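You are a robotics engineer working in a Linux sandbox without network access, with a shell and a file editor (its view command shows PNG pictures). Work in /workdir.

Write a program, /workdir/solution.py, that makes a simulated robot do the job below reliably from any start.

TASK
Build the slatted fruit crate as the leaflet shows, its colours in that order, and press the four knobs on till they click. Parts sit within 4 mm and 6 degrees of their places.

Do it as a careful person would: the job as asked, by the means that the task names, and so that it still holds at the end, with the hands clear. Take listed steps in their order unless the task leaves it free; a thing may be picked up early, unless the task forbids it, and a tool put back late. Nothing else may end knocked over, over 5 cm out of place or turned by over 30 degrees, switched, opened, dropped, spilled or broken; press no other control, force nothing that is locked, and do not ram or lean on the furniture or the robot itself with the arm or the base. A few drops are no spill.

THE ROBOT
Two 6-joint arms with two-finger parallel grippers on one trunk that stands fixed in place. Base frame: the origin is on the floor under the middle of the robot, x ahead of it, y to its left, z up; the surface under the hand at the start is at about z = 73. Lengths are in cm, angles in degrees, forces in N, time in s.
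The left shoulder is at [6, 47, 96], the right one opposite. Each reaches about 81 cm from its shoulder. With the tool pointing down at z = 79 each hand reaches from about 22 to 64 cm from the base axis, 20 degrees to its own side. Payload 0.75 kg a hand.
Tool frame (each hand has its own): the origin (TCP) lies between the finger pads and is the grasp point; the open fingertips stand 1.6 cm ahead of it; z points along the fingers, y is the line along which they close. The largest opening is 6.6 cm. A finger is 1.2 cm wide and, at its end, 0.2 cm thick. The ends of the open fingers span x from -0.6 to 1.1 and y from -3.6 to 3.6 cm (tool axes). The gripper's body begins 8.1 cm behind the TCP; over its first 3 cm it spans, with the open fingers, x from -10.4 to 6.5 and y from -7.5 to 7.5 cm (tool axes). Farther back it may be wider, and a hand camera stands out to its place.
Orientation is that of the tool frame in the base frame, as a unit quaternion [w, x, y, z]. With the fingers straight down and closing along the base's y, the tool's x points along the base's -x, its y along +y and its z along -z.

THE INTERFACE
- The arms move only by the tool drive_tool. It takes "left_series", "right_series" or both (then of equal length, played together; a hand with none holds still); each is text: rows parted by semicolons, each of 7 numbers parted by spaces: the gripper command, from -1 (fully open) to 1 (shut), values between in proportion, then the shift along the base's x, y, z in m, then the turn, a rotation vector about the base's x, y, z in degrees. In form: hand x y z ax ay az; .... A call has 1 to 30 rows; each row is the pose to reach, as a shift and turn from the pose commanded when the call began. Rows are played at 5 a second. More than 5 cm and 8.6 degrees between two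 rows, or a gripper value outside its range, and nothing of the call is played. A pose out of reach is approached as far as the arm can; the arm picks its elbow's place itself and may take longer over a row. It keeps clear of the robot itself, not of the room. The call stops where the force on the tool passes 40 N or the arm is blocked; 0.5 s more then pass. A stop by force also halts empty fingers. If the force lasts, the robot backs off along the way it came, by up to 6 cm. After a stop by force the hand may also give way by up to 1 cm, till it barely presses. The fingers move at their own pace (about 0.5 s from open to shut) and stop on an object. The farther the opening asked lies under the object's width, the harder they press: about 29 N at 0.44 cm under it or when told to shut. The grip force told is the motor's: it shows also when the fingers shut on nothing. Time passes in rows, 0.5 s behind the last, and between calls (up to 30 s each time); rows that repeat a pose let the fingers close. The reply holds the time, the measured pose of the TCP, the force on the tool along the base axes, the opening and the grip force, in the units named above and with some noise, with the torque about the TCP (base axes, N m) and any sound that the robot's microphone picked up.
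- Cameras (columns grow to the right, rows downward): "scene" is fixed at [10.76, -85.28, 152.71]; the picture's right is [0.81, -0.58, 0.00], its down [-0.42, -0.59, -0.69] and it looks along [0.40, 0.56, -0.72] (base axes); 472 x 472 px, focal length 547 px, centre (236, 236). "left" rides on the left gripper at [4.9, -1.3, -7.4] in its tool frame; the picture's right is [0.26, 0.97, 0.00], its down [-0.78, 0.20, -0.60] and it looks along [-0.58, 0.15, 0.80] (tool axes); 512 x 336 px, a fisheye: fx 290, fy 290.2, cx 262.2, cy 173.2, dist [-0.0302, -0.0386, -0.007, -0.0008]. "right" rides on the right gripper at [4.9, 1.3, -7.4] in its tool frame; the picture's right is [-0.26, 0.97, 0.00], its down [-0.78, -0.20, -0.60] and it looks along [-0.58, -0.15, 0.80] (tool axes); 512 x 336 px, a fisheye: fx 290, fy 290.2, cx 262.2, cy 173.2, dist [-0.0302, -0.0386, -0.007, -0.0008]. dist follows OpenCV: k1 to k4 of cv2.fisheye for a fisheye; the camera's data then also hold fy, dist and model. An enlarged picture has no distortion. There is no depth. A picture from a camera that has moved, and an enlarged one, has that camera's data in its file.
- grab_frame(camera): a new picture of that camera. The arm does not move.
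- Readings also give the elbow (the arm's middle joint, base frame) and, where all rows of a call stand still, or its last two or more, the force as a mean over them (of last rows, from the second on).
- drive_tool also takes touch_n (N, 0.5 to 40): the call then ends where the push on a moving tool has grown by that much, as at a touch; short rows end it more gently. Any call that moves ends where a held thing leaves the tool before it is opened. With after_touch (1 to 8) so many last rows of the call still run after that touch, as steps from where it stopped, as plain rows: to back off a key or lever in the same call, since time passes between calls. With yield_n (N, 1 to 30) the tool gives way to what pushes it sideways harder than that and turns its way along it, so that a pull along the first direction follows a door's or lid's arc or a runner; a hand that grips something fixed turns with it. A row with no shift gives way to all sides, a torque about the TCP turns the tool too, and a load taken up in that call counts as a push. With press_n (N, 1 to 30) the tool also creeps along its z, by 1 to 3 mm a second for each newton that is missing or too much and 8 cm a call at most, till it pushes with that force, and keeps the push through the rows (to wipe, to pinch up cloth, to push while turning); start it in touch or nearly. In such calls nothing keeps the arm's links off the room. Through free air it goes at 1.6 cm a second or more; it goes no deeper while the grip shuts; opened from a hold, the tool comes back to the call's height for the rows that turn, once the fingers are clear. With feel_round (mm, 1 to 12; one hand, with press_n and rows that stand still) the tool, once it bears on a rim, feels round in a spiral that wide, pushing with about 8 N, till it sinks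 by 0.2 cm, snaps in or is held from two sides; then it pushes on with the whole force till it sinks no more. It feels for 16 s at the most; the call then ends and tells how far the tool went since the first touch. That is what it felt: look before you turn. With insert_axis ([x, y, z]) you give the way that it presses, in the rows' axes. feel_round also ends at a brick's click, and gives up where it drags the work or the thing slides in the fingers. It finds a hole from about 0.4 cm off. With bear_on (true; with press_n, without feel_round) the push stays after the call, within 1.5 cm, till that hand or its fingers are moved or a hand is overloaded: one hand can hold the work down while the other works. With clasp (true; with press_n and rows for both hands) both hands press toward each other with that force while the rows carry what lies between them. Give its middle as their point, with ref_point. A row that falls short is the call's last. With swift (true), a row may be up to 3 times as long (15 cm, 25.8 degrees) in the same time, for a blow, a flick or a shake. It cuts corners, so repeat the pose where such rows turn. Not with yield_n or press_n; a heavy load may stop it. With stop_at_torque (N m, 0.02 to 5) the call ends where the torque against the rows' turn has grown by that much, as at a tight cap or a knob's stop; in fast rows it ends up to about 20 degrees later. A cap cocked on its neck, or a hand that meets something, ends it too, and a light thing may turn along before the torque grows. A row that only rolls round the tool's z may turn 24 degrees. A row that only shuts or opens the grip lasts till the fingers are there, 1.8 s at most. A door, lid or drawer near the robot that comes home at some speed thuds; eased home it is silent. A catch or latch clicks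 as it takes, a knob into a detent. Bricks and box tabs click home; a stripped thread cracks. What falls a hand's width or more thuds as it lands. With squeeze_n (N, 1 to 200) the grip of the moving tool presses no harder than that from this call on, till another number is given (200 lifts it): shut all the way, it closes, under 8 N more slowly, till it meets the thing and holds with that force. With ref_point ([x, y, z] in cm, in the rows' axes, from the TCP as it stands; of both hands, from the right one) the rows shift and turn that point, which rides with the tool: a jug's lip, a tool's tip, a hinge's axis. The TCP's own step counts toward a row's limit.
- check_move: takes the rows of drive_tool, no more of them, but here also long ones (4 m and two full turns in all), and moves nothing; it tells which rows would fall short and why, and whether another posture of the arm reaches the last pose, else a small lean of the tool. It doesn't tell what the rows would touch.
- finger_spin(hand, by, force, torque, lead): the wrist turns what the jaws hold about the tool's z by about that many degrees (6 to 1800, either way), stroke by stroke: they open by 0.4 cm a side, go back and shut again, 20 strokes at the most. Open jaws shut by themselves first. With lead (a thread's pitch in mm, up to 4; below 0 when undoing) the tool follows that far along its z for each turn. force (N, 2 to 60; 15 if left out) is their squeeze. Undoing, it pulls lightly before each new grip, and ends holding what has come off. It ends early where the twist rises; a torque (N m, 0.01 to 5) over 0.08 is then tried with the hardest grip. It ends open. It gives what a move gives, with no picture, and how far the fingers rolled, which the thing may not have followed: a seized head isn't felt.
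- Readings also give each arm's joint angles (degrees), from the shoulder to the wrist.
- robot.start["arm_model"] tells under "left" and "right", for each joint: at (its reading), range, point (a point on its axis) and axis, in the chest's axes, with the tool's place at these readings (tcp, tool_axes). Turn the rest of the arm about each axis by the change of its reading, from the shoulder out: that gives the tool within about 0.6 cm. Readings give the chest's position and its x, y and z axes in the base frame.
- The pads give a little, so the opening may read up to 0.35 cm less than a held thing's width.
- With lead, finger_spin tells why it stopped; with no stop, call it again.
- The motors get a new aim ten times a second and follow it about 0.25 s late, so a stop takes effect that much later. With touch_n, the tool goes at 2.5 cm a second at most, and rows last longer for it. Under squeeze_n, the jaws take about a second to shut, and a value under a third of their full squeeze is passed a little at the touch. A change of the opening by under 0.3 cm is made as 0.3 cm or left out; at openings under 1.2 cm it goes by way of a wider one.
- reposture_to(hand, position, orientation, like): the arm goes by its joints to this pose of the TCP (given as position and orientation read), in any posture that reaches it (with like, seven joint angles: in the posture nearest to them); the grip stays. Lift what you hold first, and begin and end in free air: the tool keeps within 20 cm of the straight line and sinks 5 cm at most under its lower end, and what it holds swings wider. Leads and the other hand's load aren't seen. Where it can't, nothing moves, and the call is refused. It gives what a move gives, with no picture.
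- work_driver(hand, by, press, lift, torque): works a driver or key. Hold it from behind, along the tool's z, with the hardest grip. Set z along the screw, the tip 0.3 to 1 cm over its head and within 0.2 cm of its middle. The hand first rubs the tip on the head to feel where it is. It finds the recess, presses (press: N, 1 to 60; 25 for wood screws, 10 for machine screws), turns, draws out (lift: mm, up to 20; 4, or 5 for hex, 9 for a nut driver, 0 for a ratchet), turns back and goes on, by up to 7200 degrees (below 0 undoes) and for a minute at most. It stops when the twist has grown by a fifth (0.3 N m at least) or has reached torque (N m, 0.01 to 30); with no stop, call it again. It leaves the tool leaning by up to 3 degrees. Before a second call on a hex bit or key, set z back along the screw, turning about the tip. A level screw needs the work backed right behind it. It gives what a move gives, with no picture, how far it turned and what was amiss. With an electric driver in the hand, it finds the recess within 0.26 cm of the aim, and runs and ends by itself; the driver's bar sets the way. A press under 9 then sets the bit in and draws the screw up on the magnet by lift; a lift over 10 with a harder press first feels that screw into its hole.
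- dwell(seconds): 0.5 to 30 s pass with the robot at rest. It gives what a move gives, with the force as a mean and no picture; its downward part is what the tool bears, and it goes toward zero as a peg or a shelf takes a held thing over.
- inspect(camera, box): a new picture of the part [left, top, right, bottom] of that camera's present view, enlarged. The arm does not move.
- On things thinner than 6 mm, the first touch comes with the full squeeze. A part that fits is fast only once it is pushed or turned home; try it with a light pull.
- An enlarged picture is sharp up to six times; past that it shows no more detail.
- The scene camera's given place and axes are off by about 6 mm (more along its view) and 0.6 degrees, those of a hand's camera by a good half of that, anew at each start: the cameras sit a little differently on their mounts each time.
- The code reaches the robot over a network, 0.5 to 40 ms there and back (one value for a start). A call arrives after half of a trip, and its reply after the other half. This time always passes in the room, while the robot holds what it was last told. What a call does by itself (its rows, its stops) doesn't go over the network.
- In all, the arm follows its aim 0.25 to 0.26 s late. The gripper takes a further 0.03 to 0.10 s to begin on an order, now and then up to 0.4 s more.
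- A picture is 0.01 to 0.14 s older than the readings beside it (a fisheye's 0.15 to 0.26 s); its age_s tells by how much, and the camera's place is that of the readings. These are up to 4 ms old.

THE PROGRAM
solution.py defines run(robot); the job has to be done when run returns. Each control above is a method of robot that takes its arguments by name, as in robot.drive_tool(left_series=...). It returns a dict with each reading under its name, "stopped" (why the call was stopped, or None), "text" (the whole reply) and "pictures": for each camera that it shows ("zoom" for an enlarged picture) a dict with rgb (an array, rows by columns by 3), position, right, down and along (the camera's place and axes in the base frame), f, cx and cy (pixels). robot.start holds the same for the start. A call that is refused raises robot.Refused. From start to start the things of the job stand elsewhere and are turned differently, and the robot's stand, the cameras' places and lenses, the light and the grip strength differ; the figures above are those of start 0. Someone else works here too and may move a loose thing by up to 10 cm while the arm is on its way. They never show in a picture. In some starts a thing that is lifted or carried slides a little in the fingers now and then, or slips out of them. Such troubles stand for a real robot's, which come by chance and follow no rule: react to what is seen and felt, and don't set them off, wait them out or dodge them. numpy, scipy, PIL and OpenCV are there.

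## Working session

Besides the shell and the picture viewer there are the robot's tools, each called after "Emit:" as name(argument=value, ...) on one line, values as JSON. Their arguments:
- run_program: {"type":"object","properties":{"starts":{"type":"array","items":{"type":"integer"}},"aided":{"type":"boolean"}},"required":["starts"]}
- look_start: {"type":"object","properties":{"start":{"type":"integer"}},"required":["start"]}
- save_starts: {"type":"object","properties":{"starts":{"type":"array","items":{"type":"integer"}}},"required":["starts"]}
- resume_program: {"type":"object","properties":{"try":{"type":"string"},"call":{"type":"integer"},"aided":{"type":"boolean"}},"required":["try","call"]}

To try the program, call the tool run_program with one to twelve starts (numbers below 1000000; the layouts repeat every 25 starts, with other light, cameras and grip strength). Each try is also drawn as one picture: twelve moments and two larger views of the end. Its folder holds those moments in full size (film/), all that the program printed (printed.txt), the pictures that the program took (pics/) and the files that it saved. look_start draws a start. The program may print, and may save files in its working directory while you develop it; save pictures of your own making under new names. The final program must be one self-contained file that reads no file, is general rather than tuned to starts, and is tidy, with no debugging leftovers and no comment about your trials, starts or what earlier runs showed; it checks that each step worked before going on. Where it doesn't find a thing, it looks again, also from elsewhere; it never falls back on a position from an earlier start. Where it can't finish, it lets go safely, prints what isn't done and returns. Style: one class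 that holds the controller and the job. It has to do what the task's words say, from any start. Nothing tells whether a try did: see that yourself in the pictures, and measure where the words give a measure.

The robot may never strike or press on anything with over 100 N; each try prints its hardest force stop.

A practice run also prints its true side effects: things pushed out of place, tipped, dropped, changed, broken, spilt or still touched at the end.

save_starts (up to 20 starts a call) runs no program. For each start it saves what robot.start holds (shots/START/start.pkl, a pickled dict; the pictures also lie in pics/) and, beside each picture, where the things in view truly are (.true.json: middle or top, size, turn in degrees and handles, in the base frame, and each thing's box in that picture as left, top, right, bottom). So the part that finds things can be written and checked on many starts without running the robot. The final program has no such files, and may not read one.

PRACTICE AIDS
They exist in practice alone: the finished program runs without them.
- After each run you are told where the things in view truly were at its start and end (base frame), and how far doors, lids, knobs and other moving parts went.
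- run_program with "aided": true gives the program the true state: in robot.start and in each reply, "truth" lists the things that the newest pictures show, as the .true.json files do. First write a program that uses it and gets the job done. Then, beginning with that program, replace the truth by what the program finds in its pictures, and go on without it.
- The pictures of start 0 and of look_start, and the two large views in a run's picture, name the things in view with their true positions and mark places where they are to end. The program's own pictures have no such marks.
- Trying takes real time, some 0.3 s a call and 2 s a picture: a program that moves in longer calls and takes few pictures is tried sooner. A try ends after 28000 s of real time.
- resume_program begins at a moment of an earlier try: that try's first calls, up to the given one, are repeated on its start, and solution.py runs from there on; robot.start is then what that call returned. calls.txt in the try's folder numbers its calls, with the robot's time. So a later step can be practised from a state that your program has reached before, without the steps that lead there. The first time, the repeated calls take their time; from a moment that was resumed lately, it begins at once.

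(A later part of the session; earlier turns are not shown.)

```bash
cd /workdir; cat src/d_see.py
```

```text
    # Cameras

    @staticmethod
    def camera_frame(picture):
        axes = np.array([picture["right"], picture["down"], picture["along"]]).T
        return frame(turn(turn_of(axes)), picture["position"])

    def new_view(self, picture, arm, whole=None):
        """A picture with its camera's true pose; an enlarged one of a hand's camera refers to the whole one."""
        view = Record(rgb=picture["rgb"], arm=arm, camera=arm.hand if arm else "scene", dist=picture.get("dist"),
                      given=self.camera_frame(picture), centre=np.array([picture["cx"], picture["cy"]]),
                      focal=np.array([picture["f"], picture.get("fy") or picture["f"]]), masks=np.zeros((0, 6, 4)))
        if arm:
            view.q = whole.q if whole else self.joints(arm, view.given @ inverse(arm.mount))
            view.zoom = inverse(whole.given) @ view.given if whole else np.eye(4)
            view.opening = self.now[arm.hand + "_opening"]
        self.locate(view)
        return view

    def look(self, arm):
        self.now = self.robot.dwell(seconds=0.5)
        return self.new_view(self.robot.grab_frame(camera=arm.hand)["pictures"][arm.hand], arm)

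    def enlarge(self, whole, place, half):
        """An enlarged view of what lies within that many cm of a place."""
        size = np.array(whole.rgb.shape[1::-1])
        side = int(np.clip(2 * half * whole.focal[0] / length(place - whole.pose[:3, 3]), 60, 200))
        left, top = np.clip(np.int32(pixels(whole, place) - side / 2), 0, size - side).tolist()
        reply = self.robot.inspect(camera=whole.camera, box=[left, top, left + side, top + side])
        return self.new_view(reply["pictures"]["zoom"], whole.arm, whole)

    def locate(self, view):
        if view.arm is None:
            view.pose = self.scene_error @ view.given
            return
        view.tool = self.true_tool(view.arm, view.q)
        view.pose = view.tool @ view.arm.mount @ step_frame(view.arm.errors[6:12]) @ view.zoom
        view.masks = np.array([planes_of(finger(side, view.opening, 0.8)) for side in (-1, 1)]) @ inverse(view.tool)

    def colours(self, view, points):
        """The white-balanced colours at rows of points, and whether the picture holds them."""
        spots = pixels(view, points).astype(np.float32)
        within = ((spots > 1) & (spots < np.array(view.rgb.shape[1::-1]) - 2)).all(-1)
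        if view.dist is not None:
            within &= length((spots - view.centre) / view.focal) < 0.88
        colours = cv2.remap(view.rgb.astype(np.float32), spots, None, cv2.INTER_LINEAR)
        return colours * self.balance.get(view.camera, 1), within

    def balance_white(self, views):
        points = np.dstack([GRID[66:132:2, 110:320:2], np.full((33, 105), MAT)])
        self.balance = {}
        for camera in {view.camera for view in views}:
            seen = [self.colours(view, points) for view in views if view.camera == camera]
            colours = np.vstack([colours[within] for colours, within in seen])
            bright = colours[colours.min(1) >= np.percentile(colours.min(1), 75)]
            white = np.median(bright[bright.max(1) <= max(250, np.percentile(bright.max(1), 20))], 0)
            self.balance[camera] = (white.mean() / white).astype(np.float32)

    @staticmethod
    def find_holes(view):
        """The sight lines to dark spots in coloured surroundings that have the size of a slat's hole."""
        value = cv2.GaussianBlur(view.rgb.max(2).astype(np.float32), (0, 0), 0.6)
        around = cv2.morphologyEx(value, cv2.MORPH_CLOSE, cv2.getStructuringElement(cv2.MORPH_ELLIPSE, (21, 21)))
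        dark = (around - value) / (around + 10)
        _, label, stats, _ = cv2.connectedComponentsWithStats(np.uint8(dark > 0.42))
        found = []
        for number, (x, y, w, h, area) in enumerate(stats):
            margin = min(x, y, value.shape[1] - x - w, value.shape[0] - y - h)
            if area < max(7, 0.5 * w * h) or max(w, h) > 21 or margin < 4:
                continue
            box = np.s_[y - 3:y + h + 3, x - 3:x + w + 3]
            near = cv2.dilate(np.uint8(label[box] == number), np.ones((3, 3)))
            ring = view.rgb[box][cv2.dilate(near, np.ones((3, 3))) > near].astype(float)
            if np.percentile(ring.min(1) / (ring.max(1) + 1), 70) > 0.75 or np.percentile(ring.max(1), 15) < 50:
                continue
            moments = cv2.moments(np.clip((dark[box] - 0.2) / 0.4, 0, 1) * near)
            spot = np.array([moments["m10"], moments["m01"]]) / moments["m00"] + [x - 3, y - 3]
            place = on_level(view.pose, rays(view, spot), MAT + THICK)
            size = np.pi * abs(np.linalg.det(pixels(view, place + 0.48 * np.eye(3)[:2]) - spot))
            if 0.35 * size < area < 1.9 * size and 15 < place[0] < 80 and -75 < place[1] < 50:
                found.append(spot)
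        return rays(view, np.reshape(found, (-1, 2)))

    @staticmethod
    def find_fingertips(views):
        """The sight lines to the upper corners of the open fingers, which are all that stays dark in every view."""
        brightest = np.max([view.rgb.max(2) for view in views], 0).astype(np.float32)
        dark = cv2.resize(brightest, None, fx=4, fy=4, interpolation=cv2.INTER_CUBIC) < 135
        _, label = cv2.connectedComponents(np.uint8(dark))
        corners = []
        for side in (-1, 1):
            u, v = np.int32(4 * pixels(views[0], carry(views[0].tool, [0.6, side * 3.5, 0.5])))
            spots = np.argwhere(label == label[v, u])[:, ::-1]
            corners.append((spots[(spots @ [-0.6 * side, -0.8]).argmax()] - 1.5) / 4)
        return rays(views[0], np.array(corners))

    def guess_errors(self, arm, views):
        """The offsets of the wrist's joints, roughly, at which an arm's views agree best on where the holes are."""
        offsets = combos([0], [0], [0], *3 * [np.arange(-7.5, 7.6, 1.5) * RAD]).T
        places = [on_level(self.forward(arm, view.q + offsets) @ arm.mount, view.holes, MAT + THICK) for view in views]
        agreement = [np.exp(-pdist(own, "sqeuclidean") / 2).sum() for own in np.concatenate(places, 1)]
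        return np.r_[offsets[np.argmax(agreement)], np.zeros(16)]

    @staticmethod
    def gather(views, poses, marks, gate, apart):
        """Sorts the sight lines to holes by the marks that they pass, adding marks as needed and dropping those
        that few views show. Returns the marks and, for each line kept, its view, its mark and its direction."""
        lines, foreign = [], 0
        for number, (view, pose) in enumerate(zip(views, poses)):
            if apart and view.camera != views[number - 1].camera:
                foreign = len(marks)
            for ray in view.holes:
                off = length(np.cross(carry(inverse(pose), marks), ray))
                off[:foreign] = np.inf
                if off.min(initial=np.inf) > gate:
                    marks, off = np.vstack([marks, on_level(pose, ray, MAT + THICK)]), np.r_[off, 0]
                lines.append((number, off.argmin(), *ray))
        lines = np.reshape(lines, (-1, 5))
        kept = np.bincount(lines[:, 1].astype(int), minlength=len(marks)) >= 3
        if kept.sum() < 8:
            raise Setback("the cameras do not agree on the holes")
        lines = lines[kept[lines[:, 1].astype(int)]]
        return marks[kept], lines[:, 0].astype(int), (np.cumsum(kept) - 1)[lines[:, 1].astype(int)], lines[:, 2:]

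    def calibrate(self, views):
        """Adjusts both arms' errors, the cameras' mounts and the holes' places till all views agree on the holes."""
        groups = [[view for view in views if view.camera == camera] for camera in ("right", "left", "scene")]
        views, arms = sum(groups, []), (self.right, self.left)
        for view in views:
            view.holes = self.find_holes(view)
        usual = np.r_[np.array([1, 1, 1, 2, 2, 2]) * RAD, [0.4] * 3, [0.6 * RAD] * 3, [0.5] * 3, [0.2 * RAD] * 3,
                      np.array([0.15, 0.15, 0.6, 0.6]) * RAD]
        usual = np.r_[usual, usual, [0.8] * 3, [0.7 * RAD] * 3]
        readings = [np.array([view.q for view in group]) for group in groups[:2]]
        fixed = np.array([view.given for view in groups[2]])
        tips = np.array([self.find_fingertips(group) for group in groups[:2]])

        def cameras(errors):
            hands = [self.true_tool(arm, q, own) @ arm.mount @ step_frame(own[6:12])
                     for arm, q, own in zip(arms, readings, (errors[:22], errors[22:44]))]
            return np.concatenate(hands + [fixed[0] @ step_frame(errors[44:]) @ inverse(fixed[0]) @ fixed])

        def misfit(unknown):
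            pose, places = cameras(unknown[:50] * usual)[seen_in], unknown[50:].reshape(-1, 3)
            way = unit(np.einsum("nji,nj->ni", pose[:, :3, :3], places[mark] - pose[:, :3, 3]))
            level = (places[:, 2:] - np.median(places[:, 2])) * 3
            corners = [unit(carry(inverse(arm.mount @ step_frame((unknown[:50] * usual)[first:first + 6])), TIP_CORNERS))
                       for arm, first in zip(arms, (6, 28))]
            return np.r_[tamed((way - sight) * sharpness, scale), 0.5 * scale * unknown[:50], tamed(level, 0.3),
                         tamed(60 * (corners - tips), scale)]

        found = np.r_[self.guess_errors(arms[0], groups[0]), self.guess_errors(arms[1], groups[1]), np.zeros(6)] / usual
        poses, marks = cameras(found * usual), np.zeros((0, 3))
        for stage, (gate, scale) in enumerate(((1.8, 3), (2.0, 2), (1.5, 1), (0.7, 0.5), (0.35, 0.3))):
            marks, seen_in, mark, sight = self.gather(views, poses, marks if stage > 2 else marks[:0], gate, stage == 0)
            sharpness = np.array([min(view.focal[0], 900) for view in views])[seen_in, None]
            result = least_squares(misfit, np.r_[found, marks.ravel()], max_nfev=25, ftol=1e-4)
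            found, marks = result.x[:50], result.x[50:].reshape(-1, 3)
            poses = cameras(found * usual)
        misses = length(result.fun[:3 * len(mark)].reshape(-1, 3))
        good = [mark[(misses < 0.5) & [views[k].arm is arm for k in seen_in]] for arm in (*arms, None)]
        if min(len(good[0]), len(good[1])) < 20 or len(set(good[1]) & {*good[0], *good[2]}) < 3:
            raise Setback("the arms' views do not agree on the holes")
        errors = found * usual
        lift = MAT + THICK - np.median(marks[:, 2])
        errors[[14, 36]] += lift
        self.right.errors, self.left.errors = errors[:22], errors[22:44]
        self.scene_error = shifted(poses[-1], lift * UP) @ inverse(fixed[-1])
        for view in views:
            self.locate(view)

    # Fitting shapes to pictures

    def things(self):
        return self.parts + ([self.crate] if self.crate else [])

    def solids(self, without, place):
        """The planes of the other things' pieces round a place, with the colour of each piece."""
        things = [thing for thing in self.things() if thing is not without and length(thing.pose[:3, 3] - place) < 35]
        planes = [SHAPES[thing.kind].planes @ inverse(thing.pose) for thing in things]
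        colours = [thing.colour for thing, own in zip(things, planes) for _ in own]
        return np.concatenate(planes + [np.zeros((0, 6, 4))]), np.array(colours, str)

    def edge_shifts(self, part, pose, view, reach, others, noise):
        """Seeks the part's visible edges within reach of where the pose puts them."""
        shape, eye = SHAPES[part.kind], view.pose[:3, 3]
        place, along, one, other, outside = np.swapaxes(shape.edges @ pose[:3, :3].T, 0, 1)
        place = place + pose[:3, 3]
        sight = unit(place - eye)
        facing = np.stack([(one * sight).sum(1), (other * sight).sum(1)])
        outline = (facing[0] < 0) != (facing[1] < 0)
        crease = (facing.max(0) < -0.15) & ((one * other).sum(1) < 0.6)
        across = unit(np.cross(along, sight))
        across *= np.sign((across * outside).sum(1))[:, None]
        wall = np.where(other.any(1), 0, np.where((outside * sight).sum(1) < 0, 1, -1))
        usable = np.flatnonzero((outline | crease) & (length(np.cross(along, sight)) > 0.2))
        place, across, outline, wall = place[usable], across[usable], outline[usable], wall[usable]
        solids = np.concatenate([shape.planes @ inverse(pose), others[0], view.masks])
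        alike = np.r_[np.ones(len(shape.planes), bool), others[1] == part.colour, np.zeros(len(view.masks), bool)]
        beside = across * np.maximum(0.12, 3 * length(place - eye) / view.focal[0])[:, None]
        outer, inner = entry(solids, eye, np.array([place + 0.12 * across, place - beside]))
        outer[np.arange(len(usable)), shape.owners[usable]] = np.inf
        blends = alike[outer.argmin(1)] & np.isfinite(outer.min(1)) & outline & (wall < 1)
        usable = (outer.min(1) > 0.98) & alike[inner.argmin(1)] & ~blends
        place, across, outline, wall = place[usable], across[usable], outline[usable], wall[usable, None]
        if not len(place):
            return None
        scale = length(pixels(view, place + 0.01 * across) - pixels(view, place)) / 0.01 + 1e-6
        step = np.maximum(0.7 / scale, reach / 9)
        colours, within = self.colours(view, place[:, None] + np.arange(-12, 13)[:, None] * (across * step[:, None])[:, None])
        inner, outer = likeness(colours[:, :20], part.colour, 0.5 * (part.colour != "wood")), likeness(colours[:, 5:], part.colour)
        if part.kind == "knob":
            inner = np.maximum.accumulate(inner, 1)
        inner, outer = (inner[:, 1:] + inner[:, :-1]) / 2, (outer[:, 1:] + outer[:, :-1]) / 2
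        brightness = colours[:, 6:19].max((1, 2))
        slope = length(colours[:, 4:23] - colours[:, 2:21]) * np.clip(120 / (brightness[:, None] + 1), 1, 2.5)
        darker = colours[:, 4:23].sum(2) < colours[:, 2:21].sum(2)
        contrast = np.where(outline[:, None], 1 - 0.85 * outer, outer)
        contrast = inner * np.where(wall, np.maximum(darker, contrast * (wall < 0)), contrast)
        score = slope * contrast * np.exp(-(np.arange(-9, 10) * step[:, None] / (reach + 1 / scale[:, None])) ** 2)
        rows, best = np.arange(len(place)), np.clip(score.argmax(1), 1, 17)
        around = np.stack([slope[rows, best + k] for k in (-1, 0, 1)])
        bend = np.minimum(around[0] - 2 * around[1] + around[2], -1e-3)
        shift = (best - 9 + np.clip(0.5 * (around[0] - around[2]) / bend, -1, 1)) * step
        strength = np.clip((score[rows, best] - 4) / 16, 0, 1)
        keep = within[:, 8:17].all(1) & within[rows, best + 1] & within[rows, best + 5]
        keep &= ~gripper_black(colours[:, 7:12]).all(1) & (brightness > 40)
        return Record(place=place[keep], across=across[keep], shift=shift[keep], scale=scale[keep],
                      spread=np.hypot(0.5 / scale[keep], noise), strength=strength[keep], outline=outline[keep])

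    def fit(self, part, views, pose, doubt, reaches, noise=0.03):
        """Moves a part's shape onto its edges in the views, starting from a pose with this doubt (cm, degrees,
        along it, across and up). Returns the pose, the share of its outline that agrees, and how much of it was in view."""
        members = [(part, np.eye(4), noise)]
        if part is self.crate:
            members += [(other, other.seat, noise + 0.05) for other in self.parts if other.state == "built"]
        others, prior = [self.solids(member, pose[:3, 3]) for member, _, _ in members], pose
        level = np.kron(np.eye(2), about(0, roll_of(pose)))
        stiffness = level.T / (np.array(doubt) * [1, 1, 1, RAD, RAD, RAD]) ** 2 @ level
        for reach in reaches:
            found = [self.edge_shifts(member, pose @ seat, view, reach, around, play)
                     for (member, seat, play), around in zip(members, others) for view in views]
            found = [edges for edges in found if edges and len(edges.place)]
            if not found:
                return prior, 0.0, 0
            place, across, shift, scale, spread, strength, outline = (
                np.concatenate([getattr(edges, name) for edges in found])
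                for name in ("place", "across", "shift", "scale", "spread", "strength", "outline"))
            share = np.concatenate([np.full(len(edges.place), min(1, 30 / len(edges.place))) for edges in found])
            normal, lever = across @ pose[:3, :3], carry(inverse(pose), place)
            rows, step = np.c_[normal, np.cross(lever, normal)], np.zeros(6)
            drift = step_of(inverse(prior) @ pose)
            for blur in (reach / 2, reach / 4, reach / 8, reach / 8):
                weight = strength * share / spread ** 2 / (1 + ((rows @ step - shift) / np.hypot(spread, blur)) ** 2) ** 2
                step = np.linalg.solve(rows.T * weight @ rows + stiffness, rows.T * weight @ shift - stiffness @ drift)
            pose = pose @ step_frame(step)
        agrees = strength * np.exp(-((rows @ step - shift) / (2 * spread)) ** 2)
        weights = outline * np.minimum(scale, 25) * unit(normal[:, :2]).T ** 2
        return pose, float(np.prod((weights @ agrees + 5) / (weights.sum(1) + 20)) ** 0.5), int(outline.sum())

    # The map of the table

    def top_view(self, views):
        """For each colour, the share of the views that show it in each cell just over the mat."""
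        points = np.dstack([GRID, np.full(GRID.shape[:2], MAT + 0.25)])
        total = np.full(GRID.shape[:2], 1e-3, np.float32)
        shares = {name: 0 * total for name in list(HUES) + ["white"]}
        for view in views:
            colours, within = self.colours(view, points)
            way = points[within] - view.pose[:3, 3]
            colours = colours[within]
            weight = np.minimum(view.focal[0] / length(way), 10) * unit(way)[:, 2] ** 2
            weight *= ~gripper_black(colours)
            weight *= entry(view.masks, view.pose[:3, 3], points[within]).min(1, initial=9) > 1
            total[within] += weight
            for name in HUES:
                shares[name][within] += weight * likeness(colours, name)
            shares["white"][within] += weight * (colours.min(1) > 0.86 * colours.max(1))
        return {name: share / total for name, share in shares.items()}

    @staticmethod
    def footprint(centre, yaw, half, cells=GRID):
        local = (cells - centre) @ about(2, yaw)[:2, :2]
        return np.clip((half - abs(local)) / CELL + 0.5, 0, 1).prod(-1).astype(np.float32)

    def match(self, share, half, yaws, rim=1.0):
        """For each cell, how well a rectangle there covers a share map while its rim does not, and at which yaw."""
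        span = np.arange(-int((length(half) + rim) / CELL) - 1, int((length(half) + rim) / CELL) + 2) * CELL
        cells, scores = np.stack(np.meshgrid(span, span, indexing="ij"), -1), []
        for yaw in yaws:
            body, wider = (self.footprint(0, yaw, size, cells) for size in (half, half + rim))
            kernel = body / body.sum() - 0.5 * (wider - body) / (wider - body).sum()
            scores.append(cv2.filter2D(share, -1, kernel, borderType=cv2.BORDER_CONSTANT))
        return np.max(scores, 0), yaws[np.argmax(scores, 0)]

    def cover(self, thing, margin, pose=None):
        """The cells under a thing and within the margin round it."""
        pose = thing.pose if pose is None else pose
        flat = carry(pose, SHAPES[thing.kind].corners)[:, :2] @ about(2, yaw_of(pose))[:2, :2]
        centre = about(2, yaw_of(pose))[:2, :2] @ (flat.min(0) + flat.max(0)) / 2
        return self.footprint(centre, yaw_of(pose), np.ptp(flat, axis=0) / 2 + margin) > 0.5

    def ground(self, places, margin=0.0):
        on_mat = (abs((places[..., :2] - self.mat[:2, 3]) @ self.mat[:2, :2]) < MAT_HALF + margin).all(-1)
        return np.where(on_mat, MAT, TABLE)

    def map_furniture(self, shares):
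        scores, yaws = self.match(shares["white"] - shares["table"], MAT_HALF, np.arange(-12, 12.1, 0.5) * RAD, 3)
        centre, yaw = GRID.reshape(-1, 2)[scores.argmax()], yaws.flat[scores.argmax()]
        if scores.max() < 0.4:
            raise Setback("the mat is not in view")
        self.mat = frame(about(2, yaw), [*centre, MAT])
        top = np.maximum(shares["table"], self.footprint(centre, yaw, MAT_HALF + 0.5))
        self.table = cv2.morphologyEx(np.uint8(top > 0.5), cv2.MORPH_OPEN, np.ones((3, 3)))

    def map_floor(self):
        """The heights of table, mat and robot stand. What hides the table behind the mat is the leaning leaflet."""
        floor = np.where(GRID[..., 0] < 18.5, 84, self.ground(GRID, 0.9))
        local = (GRID - self.mat[:2, 3]) @ self.mat[:2, :2]
        hidden = (self.table == 0) & (local[..., 0] > MAT_HALF[0]) & (abs(local[..., 1]) < MAT_HALF[1])
        for thing in self.things():
            hidden &= ~self.cover(thing, 1.5)
        hidden = cv2.morphologyEx(np.uint8(hidden), cv2.MORPH_OPEN, np.ones((9, 9)))
        count, label, stats, _ = cv2.connectedComponentsWithStats(hidden)
        if count > 1:
            outline = cv2.convexHull(GRID[label == 1 + stats[1:, 4].argmax()].astype(np.float32))[:, 0]
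            sides = np.roll(outline, -1, 0) - outline
            facing = (abs(unit(sides)[:, 1]) > 0.8) & (outline[:, 0] + sides[:, 0] / 2 < outline[:, 0].mean())
            front = sides[(length(sides) * facing).argmax()]
            axes = about(2, wrap(np.arctan2(-front[0], front[1]), np.pi))[:2, :2]
            flat, cells = outline @ axes, GRID @ axes
            behind = (cells[..., 0] - flat[:, 0].min()) * (abs(cells[..., 1] - np.clip(cells[..., 1], flat[:, 1].min(), flat[:, 1].max())) < 1.5)
            floor = np.maximum(floor, TABLE + np.minimum(1.8 * behind, 27))
        self.floor = floor.astype(np.float32)
        _, label, stats, _ = cv2.connectedComponentsWithStats(cv2.morphologyEx(self.table, cv2.MORPH_OPEN, np.ones((9, 9))))
        low, high = np.percentile(GRID[label == 1 + stats[1:, 4].argmax()], [0.5, 99.5], axis=0)
        self.table = ((GRID > low + 1.5) & (GRID < high - 1.5)).all(-1)

    def recognise(self, part, centre, yaw, views):
        """Tries the ways in which a part can lie at this place and keeps the one that fits best."""
        flat = frame(about(2, yaw), [*centre, self.ground(centre)])
        if part.kind == "crate":
            guesses = [(flat, (1, 1, 0.1, 0.5, 0.5, 5))]
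        elif part.kind == "knob":
            guesses = [(shifted(flat, 1.1 * UP), (1, 1, 0.2, 1, 1, 1))]
            guesses += [(flat @ frame(about(2, way * RAD) @ about(0, 100 * RAD), 1.15 * UP), (1, 1, 0.4, 12, 3, 20))
                        for way in range(0, 360, 45)]
        else:
            ways = [(0, 0, 0.7), (30, 0, 0.9), (-30, 0, 0.9), (90, 0, 1.1)] if part.kind != "handle" else [
                (0, 0, 0.7)] + [(side * 97, side * off, 1.2) for side in (-1, 1) for off in (0, 1.7, 3.2)]
            guesses = [(flat @ frame(about(0, roll * RAD), [0, off, rise]), (1, 1, 0.5, 10, 3, 5)) for roll, off, rise in ways]
            if np.ptp(self.ground(carry(flat, SHAPES[part.kind].corners))) == 0:
                guesses.insert(0, (guesses[0][0], (1, 1, 0.03, 0.3, 0.2, 5)))
        views = sorted(views, key=lambda view: -self.worth(view, flat[:3, 3]))[:10]
        part.quality = -1
        for guess, doubt in guesses:
            pose, quality, _ = self.fit(part, views, guess, doubt, (1.0, 0.6, 0.4, 0.25, 0.25), 0.05)
            if quality > part.quality + (0.005 if part.kind == "knob" and part.quality > 0 and lying(part.pose) else 0.06):
                part.pose, part.quality = knob_pose(pose) if part.kind == "knob" else pose, quality
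            if part.quality > 0.82 and not lying(part.pose):
                break

    def relocate(self, part, views, doubt, guesses=(), least=0.35):
        """Corrects the pose of a part that should be where it was or at one of the guesses; tells whether it is there."""
        best, place = 0.0, part.pose[:3, 3]
        views = sorted(views, key=lambda view: -self.worth(view, place))[:10]
        for guess in (part.pose, *guesses):
            pose, quality, count = self.fit(part, views, guess, doubt, (0.9, 0.6, 0.35, 0.2, 0.15))
            if count >= 6 and quality > max(least, best + 0.08):
                part.pose, best = pose, quality
            if best > 0.72:
                break
        for other in self.parts if part is self.crate else []:
            if other.state in ON_POSTS:
                other.pose = part.pose @ other.seat
        return best > 0

    def worth(self, view, place):
        """How large a view shows a place; zero where it does not show it."""
        shown = self.colours(view, place[None, None])[1].all() and entry(view.masks, view.pose[:3, 3], place).min(initial=9) > 1
        return shown * view.focal[0] / length(place - view.pose[:3, 3])

    def detect(self, kind, colour, count, share, views):
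        """The best so many things of a kind on the table; each is added to the known parts as it is found."""
        size = np.ptp(SHAPES[kind].corners, axis=0)[:2]
        scores, yaws = self.match(share, size / 2 - 0.2 * (kind == "knob"), np.arange(0, 1 if kind == "knob" else 180, 3) * RAD)
        scores[~self.reachable_cells()] = 0
        found = []
        for _ in range(count + 7):
            if scores.max() < 0.25 or sum(part.quality > 0.5 for part in found) >= count:
                break
            centre, yaw = GRID.reshape(-1, 2)[scores.argmax()], yaws.flat[scores.argmax()]
            part = Record(kind=kind, colour=colour, state="loose")
            self.recognise(part, centre, yaw, views)
            scores[length(GRID - centre) < 2] = 0
            if part.quality > 0.5:
                scores[self.cover(part, 0.7)] = 0
            found.append(part)
        kept = []
        for part in sorted(found, key=lambda part: -part.quality):
            own = self.cover(part, -0.3)
            if part.quality > 0.27 and not any((own & self.cover(other, -0.3)).sum() > 0.3 * own.sum() for other in kept):
                kept.append(part)
        return kept[:count]

    def reachable_cells(self):
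        return np.min([length(GRID - arm.shoulder[:2]) for arm in (self.left, self.right)], 0) < 82

    def map_crate(self, shares, views):
        if self.crate and self.relocate(self.crate, views, (0.5, 0.5, 0.1, 0.3, 0.3, 3)):
            return
        crates = self.detect("crate", "wood", 1, shares["wood"], views)
        if not crates:
            raise Setback("the crate floor is not in view")
        if self.crate is None:
            self.crate = crates[0]
        ways = [crates[0].pose @ frame(about(2, way)) for way in (0, np.pi)]
        if not self.relocate(self.crate, views, (1, 1, 0.1, 0.5, 0.5, 5), ways):
            raise Setback("the crate is not in view")

    def map_top(self, views):
        """Checks that the topmost parts on the posts are still there, and still down."""
        top = max((part.seat[2, 3] for part in self.parts), default=0)
        for part in [part for part in self.parts if part.seat[2, 3] > top - 0.5]:
            if not self.relocate(part, views, SEAT_DOUBT, self.perches(part)[1:], 0.4):
                self.parts = [other for other in self.parts if other is not part]
            elif self.miss(part.pose, part.kind, part.seat)[:, 2].max() > 0.7:
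                part.state = "threaded"
            else:
                part.pose = self.crate.pose @ part.seat

    def map_seats(self, views):
        """Finds parts that are on the posts although they were not seen to get there."""
        step = next((step for step in STEPS if self.free_seats(step)), None)
        for seat in self.free_seats(step) if step else []:
            place = self.crate.pose @ seat
            part = Record(kind=step.kind, colour=step.colour, pose=place, state="threaded", seat=seat)
            if self.relocate(part, views, SEAT_DOUBT, self.perches(part)[1:], 0.6):
                miss = self.miss(part.pose, part.kind, seat)
                if miss[:, 2].min() > -0.5 and length(miss[:, :2]).max() < 0.4:
                    self.parts.append(part)

    def perches(self, part):
        """The poses of a part at all heights of its posts."""
        rises = np.arange(0, POST_TOP + 1 - part.seat[2, 3], 0.7)
        return shifted(self.crate.pose @ part.seat, np.outer(rises, UP))

    def map_parts(self, shares, views):
        """Finds all parts that are not built in."""
        needed = 2 * LEAFLET + 4 * [("knob", "red")]
        for kind, colour in dict.fromkeys(needed):
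            count = needed.count((kind, colour)) - sum((part.kind, part.colour) == (kind, colour) for part in self.parts)
            if count:
                self.parts += self.detect(kind, colour, count, shares[colour] * ~self.cover(self.crate, 0.3), views)
```

```bash
cd /workdir; cat src/e_plan.py
```

```text
    # Planning

    def heights(self, margin, without=None):
        """The height of what stands in each cell, with all things widened by the margin."""
        tops = np.zeros_like(self.floor)
        for thing in self.things():
            for piece in SHAPES[thing.kind].pieces if thing is not without and thing.state != "held" else []:
                corners = carry(thing.pose, piece)
                outline = cv2.convexHull(np.int32(np.stack(cells_of(corners)[::-1], -1)))
                tops = np.maximum(tops, cv2.fillConvexPoly(0 * tops, outline, float(corners[:, 2].max())))
        widening = cv2.getStructuringElement(cv2.MORPH_ELLIPSE, 2 * (2 * round(margin / CELL) + 1,))
        return np.maximum(cv2.dilate(tops, widening), self.floor)

    @staticmethod
    def room(points, tops):
        return (points[..., 2] - tops[cells_of(points)]).min(-1)

    def clearance(self, tools, opening, tops, body_tops=None):
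        """How far the gripper stays over everything in each pose."""
        pads = carry(tools, FINGER_SKIN + np.multiply.outer(opening, FINGER_SIDE))
        body = self.room(carry(tools, BODY_SKIN), tops if body_tops is None else body_tops)
        return np.minimum(self.room(pads, tops), body)

    def grasps(self, arm, part, building, walls=0):
        """The best way to take a part for each way of holding it. Closing pads square up a part that they meet askew."""
        roll, on_side, hole = roll_of(part.pose), lying(part.pose), HOLE[part.kind]
        flips, width, height, depth = (0, 180), 2.2, THICK, 0.55
        offsets = [CHOKE - hole] if building else hole * np.array([-0.8, -0.45, 0, 0.45, 0.8])
        pitches = (0, -10, -20) if building else (0, -12, 12, -24, 24, -36, 36, -48)
        leans, skews = ([0], [0]) if building else (range(-16, 17, 8), range(-32, 33, 8))
        if part.kind == "knob":
            offsets, leans, skews, roll, width, height, depth = [0], [0], [0], 0, 2.3, 0.6, 0.65
            flips = (-90, 90) if on_side else range(0, 360, 15)
            pitches = (0, -10, 10, -20, 20, -30) if building else (0, -15, 15, -30, 30, -42, 42, -50)
        elif on_side:
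            roll, width, height = roll - np.sign(roll) * np.pi / 2, THICK, 2.2
            if part.kind == "handle":
                offsets, width, height = (-6.2, -1.2, 0, 1.2, 6.2), 1.3, 1.4
        offset, flip, pitch, lean, skew, play = combos(offsets, flips, pitches, leans, skews, (0.45, 0.75, 1.3))
        by_bar = (part.kind == "handle") & on_side & (abs(offset) < 3)
        point = carry(part.pose, np.c_[offset * np.cos(flip * RAD), 0 * offset, 3.5 * by_bar])
        wrist, slant = about(2, flip * RAD) @ about(1, pitch * RAD) @ DOWN, about(2, skew * RAD) @ about(0, lean * RAD)
        tools, askew = pinching(about(2, yaw_of(part.pose)) @ slant @ wrist, point, depth), abs(lean * RAD - roll)
        opening = width + 2 * play
        if part.kind != "knob":
            pads = carry(pinching(slant @ wrist, np.zeros(3), depth), FINGER_SKIN)
            spread = (slant @ wrist)[:, 1:2, 1] * FINGER_SIDE[:, 1]
            clear = (width * np.cos(roll) + height * abs(np.sin(roll))) / 2 + play[:, None]
            needs = np.where(pads[..., 2] < height / 2 + 0.3, (clear * np.sign(spread) - pads[..., 1]) / spread, 0)
            one, other = needs.reshape(len(needs), 2, -1).max(2).T / 2
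            tools, opening = shifted(tools, (other - one)[:, None] / 2 * tools[:, :3, 1]), one + other
        cost = (self.strain(arm, tools) + 0.015 * abs(pitch) + 0.07 * abs(skew) + 0.02 * abs(lean) + 3 * askew
                + 0.08 * abs(offset) + 0.05 * (offset > 0) + (0.2 + 0.02 * abs(skew)) * (play < 1) + 1.5 * (play < 0.5))
        for tool in self.botched:
            cost[(abs(tools - tool) * [6, 6, 6, 1]).max((1, 2)) < 1] += np.inf if building else 3
        good = np.flatnonzero(np.isfinite(cost) & (askew < (0.1 if building else 0.6)) & (opening < OPEN))
        if part.kind == "handle" and on_side:
            ends = (FINGER_SKIN + np.multiply.outer(opening[good], FINGER_SIDE))[:, FINGER_SKIN[:, 2] > -1]
            spare = gap(SHAPES["handle"].planes, carry(inverse(part.pose) @ tools[good], ends)).min((1, 2))
            cost[good] += 8 * np.clip(0.55 - spare, 0, None)
            good = good[spare > 0.25]
        tops = np.maximum([self.heights(0.6, part), self.heights(0.6)], walls)
        room = self.clearance(tools[good], opening[good], *tops)
        back = np.full(len(cost), 9.0)
        back[good] = np.clip(0.25 - room, 0, None) / -tools[good, 2, 2]
        bite = ((depth - back) * np.cos(pitch * RAD) + 0.4 * abs(np.sin(pitch * RAD))
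                + (height * np.cos(askew) - width * np.sin(askew)) / 2)
        deeper = np.clip(0.6 - bite, 0, np.minimum(back, 0.3)) * (not building)
        back, bite = back - deeper, bite + deeper * np.cos(pitch * RAD)
        tools = shifted(tools, -back[:, None] * tools[:, :3, 2])
        closed = pinching(about(2, yaw_of(part.pose)) @ about(0, roll) @ wrist, point, depth - back)
        cost = np.where(bite > (0.6 if building else 0.2), cost + 8 * np.clip(0.8 - bite, 0, None), np.inf)
        variants = 3 * len(leans) * len(skews)
        best = np.arange(0, len(cost), variants) + cost.reshape(-1, variants).argmin(1)
        best = best[np.isfinite(cost[best])]
        return Record(tools=tools[best], holds=inverse(closed[best]) @ part.pose, opening=opening[best],
                      cost=cost[best], width=width)

    def apart(self, part):
        """How far a part's middle line is from the crate."""
        local = carry(inverse(self.crate.pose) @ part.pose, spine_of(part.kind))[:, :2]
        return length(np.clip(abs(local) - CRATE_HALF, 0, None)).min()

    def hemmed_in(self, part):
        """Whether no hand could take a part with ease once the crate has its walls."""
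        walls = self.cover(self.crate, 1.4) * (MAT + POST_TOP)
        return self.apart(part) < 9 and all(self.grasps(arm, part, False, walls).cost.min(initial=9) > 3
                                            for arm in (self.right, self.left))

    def cheapest(self, arm, part, goals, costs, building, grasps=None):
        """The cheapest way for an arm to take a part and let go of it in one of the goal poses, if there is any."""
        grasps = grasps or self.grasps(arm, part, building)
        reverse, tops = inverse(grasps.holds), self.heights(0.6, part)
        wrists = carry(goals, reverse[:, :3, 3] - arm.links[2] * reverse[:, :3, 2])
        lowest = np.min([carry(goals, carry(reverse, corner))[..., 2] for corner in BODY[:, 1::2].reshape(-1, 3)], 0)
        pairs = np.argwhere((length(wrists - arm.shoulder) < REACH) & (lowest > self.ground(goals[:, None, :3, 3]) - 0.5))
        pairs = pairs[np.argsort(costs[pairs[:, 0]] + grasps.cost[pairs[:, 1]])][:40000]
        best = None
        for goal, grasp in (pairs[first:first + 800].T for first in range(0, len(pairs), 800)):
            cost = costs[goal] + grasps.cost[grasp]
            if best and best.cost < cost[0] + 0.5:
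                break
            tools = goals[goal] @ reverse[grasp]
            rise = self.crate.pose[2, 3] + POST_TOP + 4.5 - goals[goal, 2, 3] if building else 2
            ends = np.array([tools, backed(tools)] if lying(part.pose) else [tools])
            cost += np.maximum(self.strain(arm, tools), self.strain(arm, shifted(ends[-1], np.multiply.outer(rise, UP))))
            cost += 0.1 * building * np.clip(carry(inverse(tools), self.crate.pose[:3, 3])[:, 0] + 4, 0, None)
            good = np.flatnonzero(np.isfinite(cost))
            drop = np.zeros(len(cost))
            drop[good] = np.clip(0.1 - self.clearance(ends[:, good], grasps.width + 1.2, tops).min(0), 0, None)
            allowed = 0.6 if not building else 0.1 if part.kind == "knob" else 3.0
            cost = np.where(drop < allowed, cost + drop / allowed, np.inf)
            k = cost.argmin()
            if cost[k] < (best.cost if best else np.inf):
                best = Record(arm=arm, part=part, cost=cost[k], number=goal[k], goal=goals[goal[k]], width=grasps.width,
                              tool=grasps.tools[grasp[k]], hold=grasps.holds[grasp[k]], opening=grasps.opening[grasp[k]])
        return best

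    def spots(self, part, aside):
        """Free places for a part: the poses in which it is let go, those in which it comes to rest, and their costs."""
        knob = part.kind == "knob"
        x, y, yaw = combos(np.arange(25, 64, 1.5), np.arange(-74, 20, 1.5), np.arange(0, 360, 15) * RAD)
        places = frame(about(2, yaw), np.c_[x, y, self.ground(np.c_[x, y])])
        taken = self.reserved | (self.heights(0, part) > MAT + 0.2) | self.cover(self.crate, 1.5)
        under = cells_of(carry(places, spine_of(part.kind)))
        space, mat = depth_in(~taken)[under], self.ground(GRID) == MAT
        firm = np.where(places[:, 2, 3:] == MAT, depth_in(mat)[under] + np.r_[9, 9, 7 * [1], 9, 9], depth_in(~mat)[under])
        brink = depth_in(self.table)[under]
        space = np.minimum(space, firm + 0.4) * (brink > 3)
        keep = space.min(1) > (5.5 if lying(part.pose) and not knob else 3.4)
        places, space, brink = places[keep], np.minimum(space[keep], 7).mean(1), brink[keep].min(1)
        flat = shifted(places, -SHAPES[part.kind].corners[:, 2].min() * UP)
        ready, tops = np.full(len(flat), np.inf), self.heights(1.0, part)
        for pitch in (0, -10, -20):
            tools = flat @ pinching(about(1, pitch * RAD) @ DOWN, [0 if knob else CHOKE - HOLE[part.kind], 0, 0], 0.3)
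            strain = self.strain(self.right, shifted(tools, 0.7 * unit(tools[:, :3, 3] - self.right.shoulder))) - 0.04 * pitch
            for part_of in np.array_split(np.flatnonzero(np.isfinite(strain) & np.isinf(ready)), 12):
                ready[part_of] = np.where(self.clearance(tools[part_of], 3.8, tops) > 0, strain[part_of], np.inf)
        far = 7 + 0.3 * abs(length(places[:, :2, 3] - self.right.shoulder[:2]) - 38)
        costs = 0.015 * length(places[:, :3, 3] - part.pose[:3, 3]) + 0.3 * np.clip(8 - brink, 0, None)
        if aside:
            costs += 0.7 * space + 2 * (places[:, 1, 3] > -22) * (not knob)
        else:
            costs -= 0.3 * space
        ways = [(0, 0, np.minimum(ready, far))]
        if lying(part.pose):
            roll = roll_of(part.pose) / RAD
            leans = {"knob": (0, 10, 20), "handle": (16, 20)}.get(part.kind, (45,))
            ways = [(np.sign(roll) * lean, 0, ways[0][2] + 0.03 * lean) for lean in leans] + [(roll, roll, far + 9)]
        poses = []
        for rolls in zip(*((held, rest) for held, rest, _ in ways)):
            turned = about(0, np.array(rolls) * RAD)
            rise = -(SHAPES[part.kind].corners @ turned[:, 2].T).min(0)
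            poses.append((places @ frame(turned, np.outer(rise, UP))[:, None]).reshape(-1, 4, 4))
        return poses[0], poses[1], np.concatenate([costs + extra for _, _, extra in ways])

    def plan_move(self, parts, aside=False):
        """The cheapest way to lay one of the parts where the right hand takes it better."""
        plans = []
        for part in parts:
            goals, rests, costs = self.spots(part, aside)
            for plan in filter(None, (self.cheapest(arm, part, goals, costs, False) for arm in (self.right, self.left))):
                plan.rest, plan.aside = rests[plan.number], aside
                plans.append(plan)
        return min(plans, key=lambda plan: plan.cost, default=None)

    def plan_press(self, part, point):
        """The right tool's easiest pose with the tips of its shut fingers on a point of a part."""
        yaw, pitch = combos(range(0, 360, 15), range(-30, 31, 10))
        tools = pinching(about(2, yaw * RAD) @ about(1, pitch * RAD) @ DOWN, point, 0)
        room = self.clearance(shifted(tools, 0.5 * UP), 0.0, self.heights(0.4, part))
        swing = length(turn_of(tools[:, :3, :3] @ self.tool(self.right)[:3, :3].T))
        cost = self.strain(self.right, tools) + 0.06 * abs(pitch) + 0.3 * swing + 3 * np.clip(0.8 - room, 0, None)
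        if np.isinf(cost.min()):
            raise Setback("the crate is out of reach")
        return tools[cost.argmin()]

    def plan_drag(self, parts):
        """The best way to draw one end of a slat into the open, with the tips of the shut fingers on it."""
        end, way, yaw, pitch = combos((-1, 1), range(0, 360, 20), range(0, 360, 20), range(-40, 41, 20))
        shifts, plans = np.linspace(0, 7, 5)[:, None, None] * about(2, way * RAD)[..., 0], []
        for part, arm in itertools.product(parts, (self.right, self.left)):
            space = np.minimum(depth_in(self.table & (self.heights(0, part) < MAT + 0.2)), 8)
            points = carry(part.pose, np.outer(end, [HOLE[part.kind], 0, 0])) + (1.1 if lying(part.pose) else 0.7) * UP
            tools = pinching(about(2, yaw * RAD) @ about(1, pitch * RAD) @ DOWN, points + shifts, 0)
            room = space[cells_of(points + shifts)]
            cost = self.strain(arm, tools).max(0) + 0.02 * abs(abs(pitch) - 20) - room.mean(0) - room[-1]
            cost += 0.3 * np.clip(length(points + shifts[-1] - arm.shoulder) - 55, 0, None)
            cost[room.min(0) < np.minimum(room[0], 1.5)] = np.inf
            good = np.flatnonzero(np.isfinite(cost))
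            good = good[self.clearance(tools[:, good], 0.0, self.heights(0.6, part)).min(0) > 0.1]
            if len(good):
                best = good[cost[good].argmin()]
                plans.append(Record(arm=arm, part=part, cost=cost[best], tools=tools[:, best]))
        return min(plans, key=lambda plan: plan.cost, default=None)

    def plan_pull(self, stuck):
        """The way of the crate floor to where the right hand reaches all posts upright and the middle stays free
        for passing parts on, and the parts that crowd it."""
        loose, start = [part for part in self.parts if part.state == "loose"], self.crate.pose
        x, y, swing = combos(np.arange(30, 53, 1.5), np.arange(-35, -13, 1.5), np.arange(-40, 41, 10) * RAD)
        steps = np.vstack([np.zeros(3), np.c_[x - start[0, 3], y - start[1, 3], swing]])
        paths = steps[:, None] * np.linspace(0, 1, 9)[:, None]
        paths = frame(about(2, paths[..., 2]) @ start[:3, :3], start[:3, 3] + paths * [1, 1, 0])
        posts, back, moved = carry(paths[:, -1], POSTS), inverse(paths), steps.any(1)
        second, farthest = np.sort(length(posts[..., :2] - self.right.shoulder[:2]))[:, 2:].T
        overhang = (abs(carry(inverse(self.mat), posts)[..., :2]) - MAT_HALF).max((1, 2))
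        excess = np.array([farthest - 54, farthest - 59, second - 54, overhang + 1.5, posts[..., 1].max(1) + 12])
        cost = [0.6, 6, 3, 4, 0.6] @ np.clip(excess, 0, None) + 0.03 * length(steps[:, :2]) + 2 * abs(steps[:, 2]) + 6 * moved
        cost += 60 * (self.floor[cells_of(carry(paths, 1.2 * POSTS))] > MAT + 0.1)[:, 1:].any((1, 2)) * moved
        crowding = []
        for part in loose:
            local = carry(back, carry(part.pose, spine_of(part.kind)))[..., :2]
            apart = length(np.clip(abs(local) - CRATE_HALF, 0, None)).min(-1) - 1.1
            swept = (apart < np.minimum(1.5, apart[:, :1] - 0.2)).any(1)
            margin = 12 if lying(part.pose) else {"handle": 6, "knob": 4.5}.get(part.kind, 2.5)
            crowding.append(swept | (apart[:, -1] < margin) & moved)
            cost += crowding[-1] * (0.7 if part.kind == "knob" else 1.3) + 40 * swept * any(part is other for other in stuck)
        for best in np.argsort(cost)[:60]:
            grip = self.plan_crate_grip(paths[best]) if moved[best] else np.eye(4)
            if grip is not None:
                return Record(path=paths[best], grip=grip, needed=moved[best],
                              crowd=[part for part, near in zip(loose, crowding) if near[best]])
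        raise Setback("the crate floor cannot be gripped")

    def plan_crate_grip(self, path):
        """The right tool's pose in the crate's frame, with the fingers round one of the floor's beams."""
        side, offset, flip, pitch, lean = combos((-1, 1), np.arange(-10, 10.1, 1), (0, 180), range(-40, 41, 10), range(-30, 31, 10))
        grips = pinching(about(0, lean * RAD) @ about(2, flip * RAD) @ about(1, pitch * RAD) @ DOWN,
                         np.c_[offset, side * POST_Y, 1.3 + 0 * side], 0.3)
        cost = self.strain(self.right, path[::4, None] @ grips).max(0) + 0.08 * abs(lean) + 0.02 * abs(pitch) + 0.05 * abs(offset)
        good = np.flatnonzero(np.isfinite(cost))
        room = self.clearance(path[0] @ grips[good], 4.2, self.heights(0.3), self.heights(0.7))
        cost = np.where(room > -0.35, cost[good] + 3 * np.clip(0.1 - room, 0, None), np.inf)
        if np.isfinite(cost).any():
            return shifted(grips[good[cost.argmin()]], max(0, 0.1 - room[cost.argmin()]) * UP)
```

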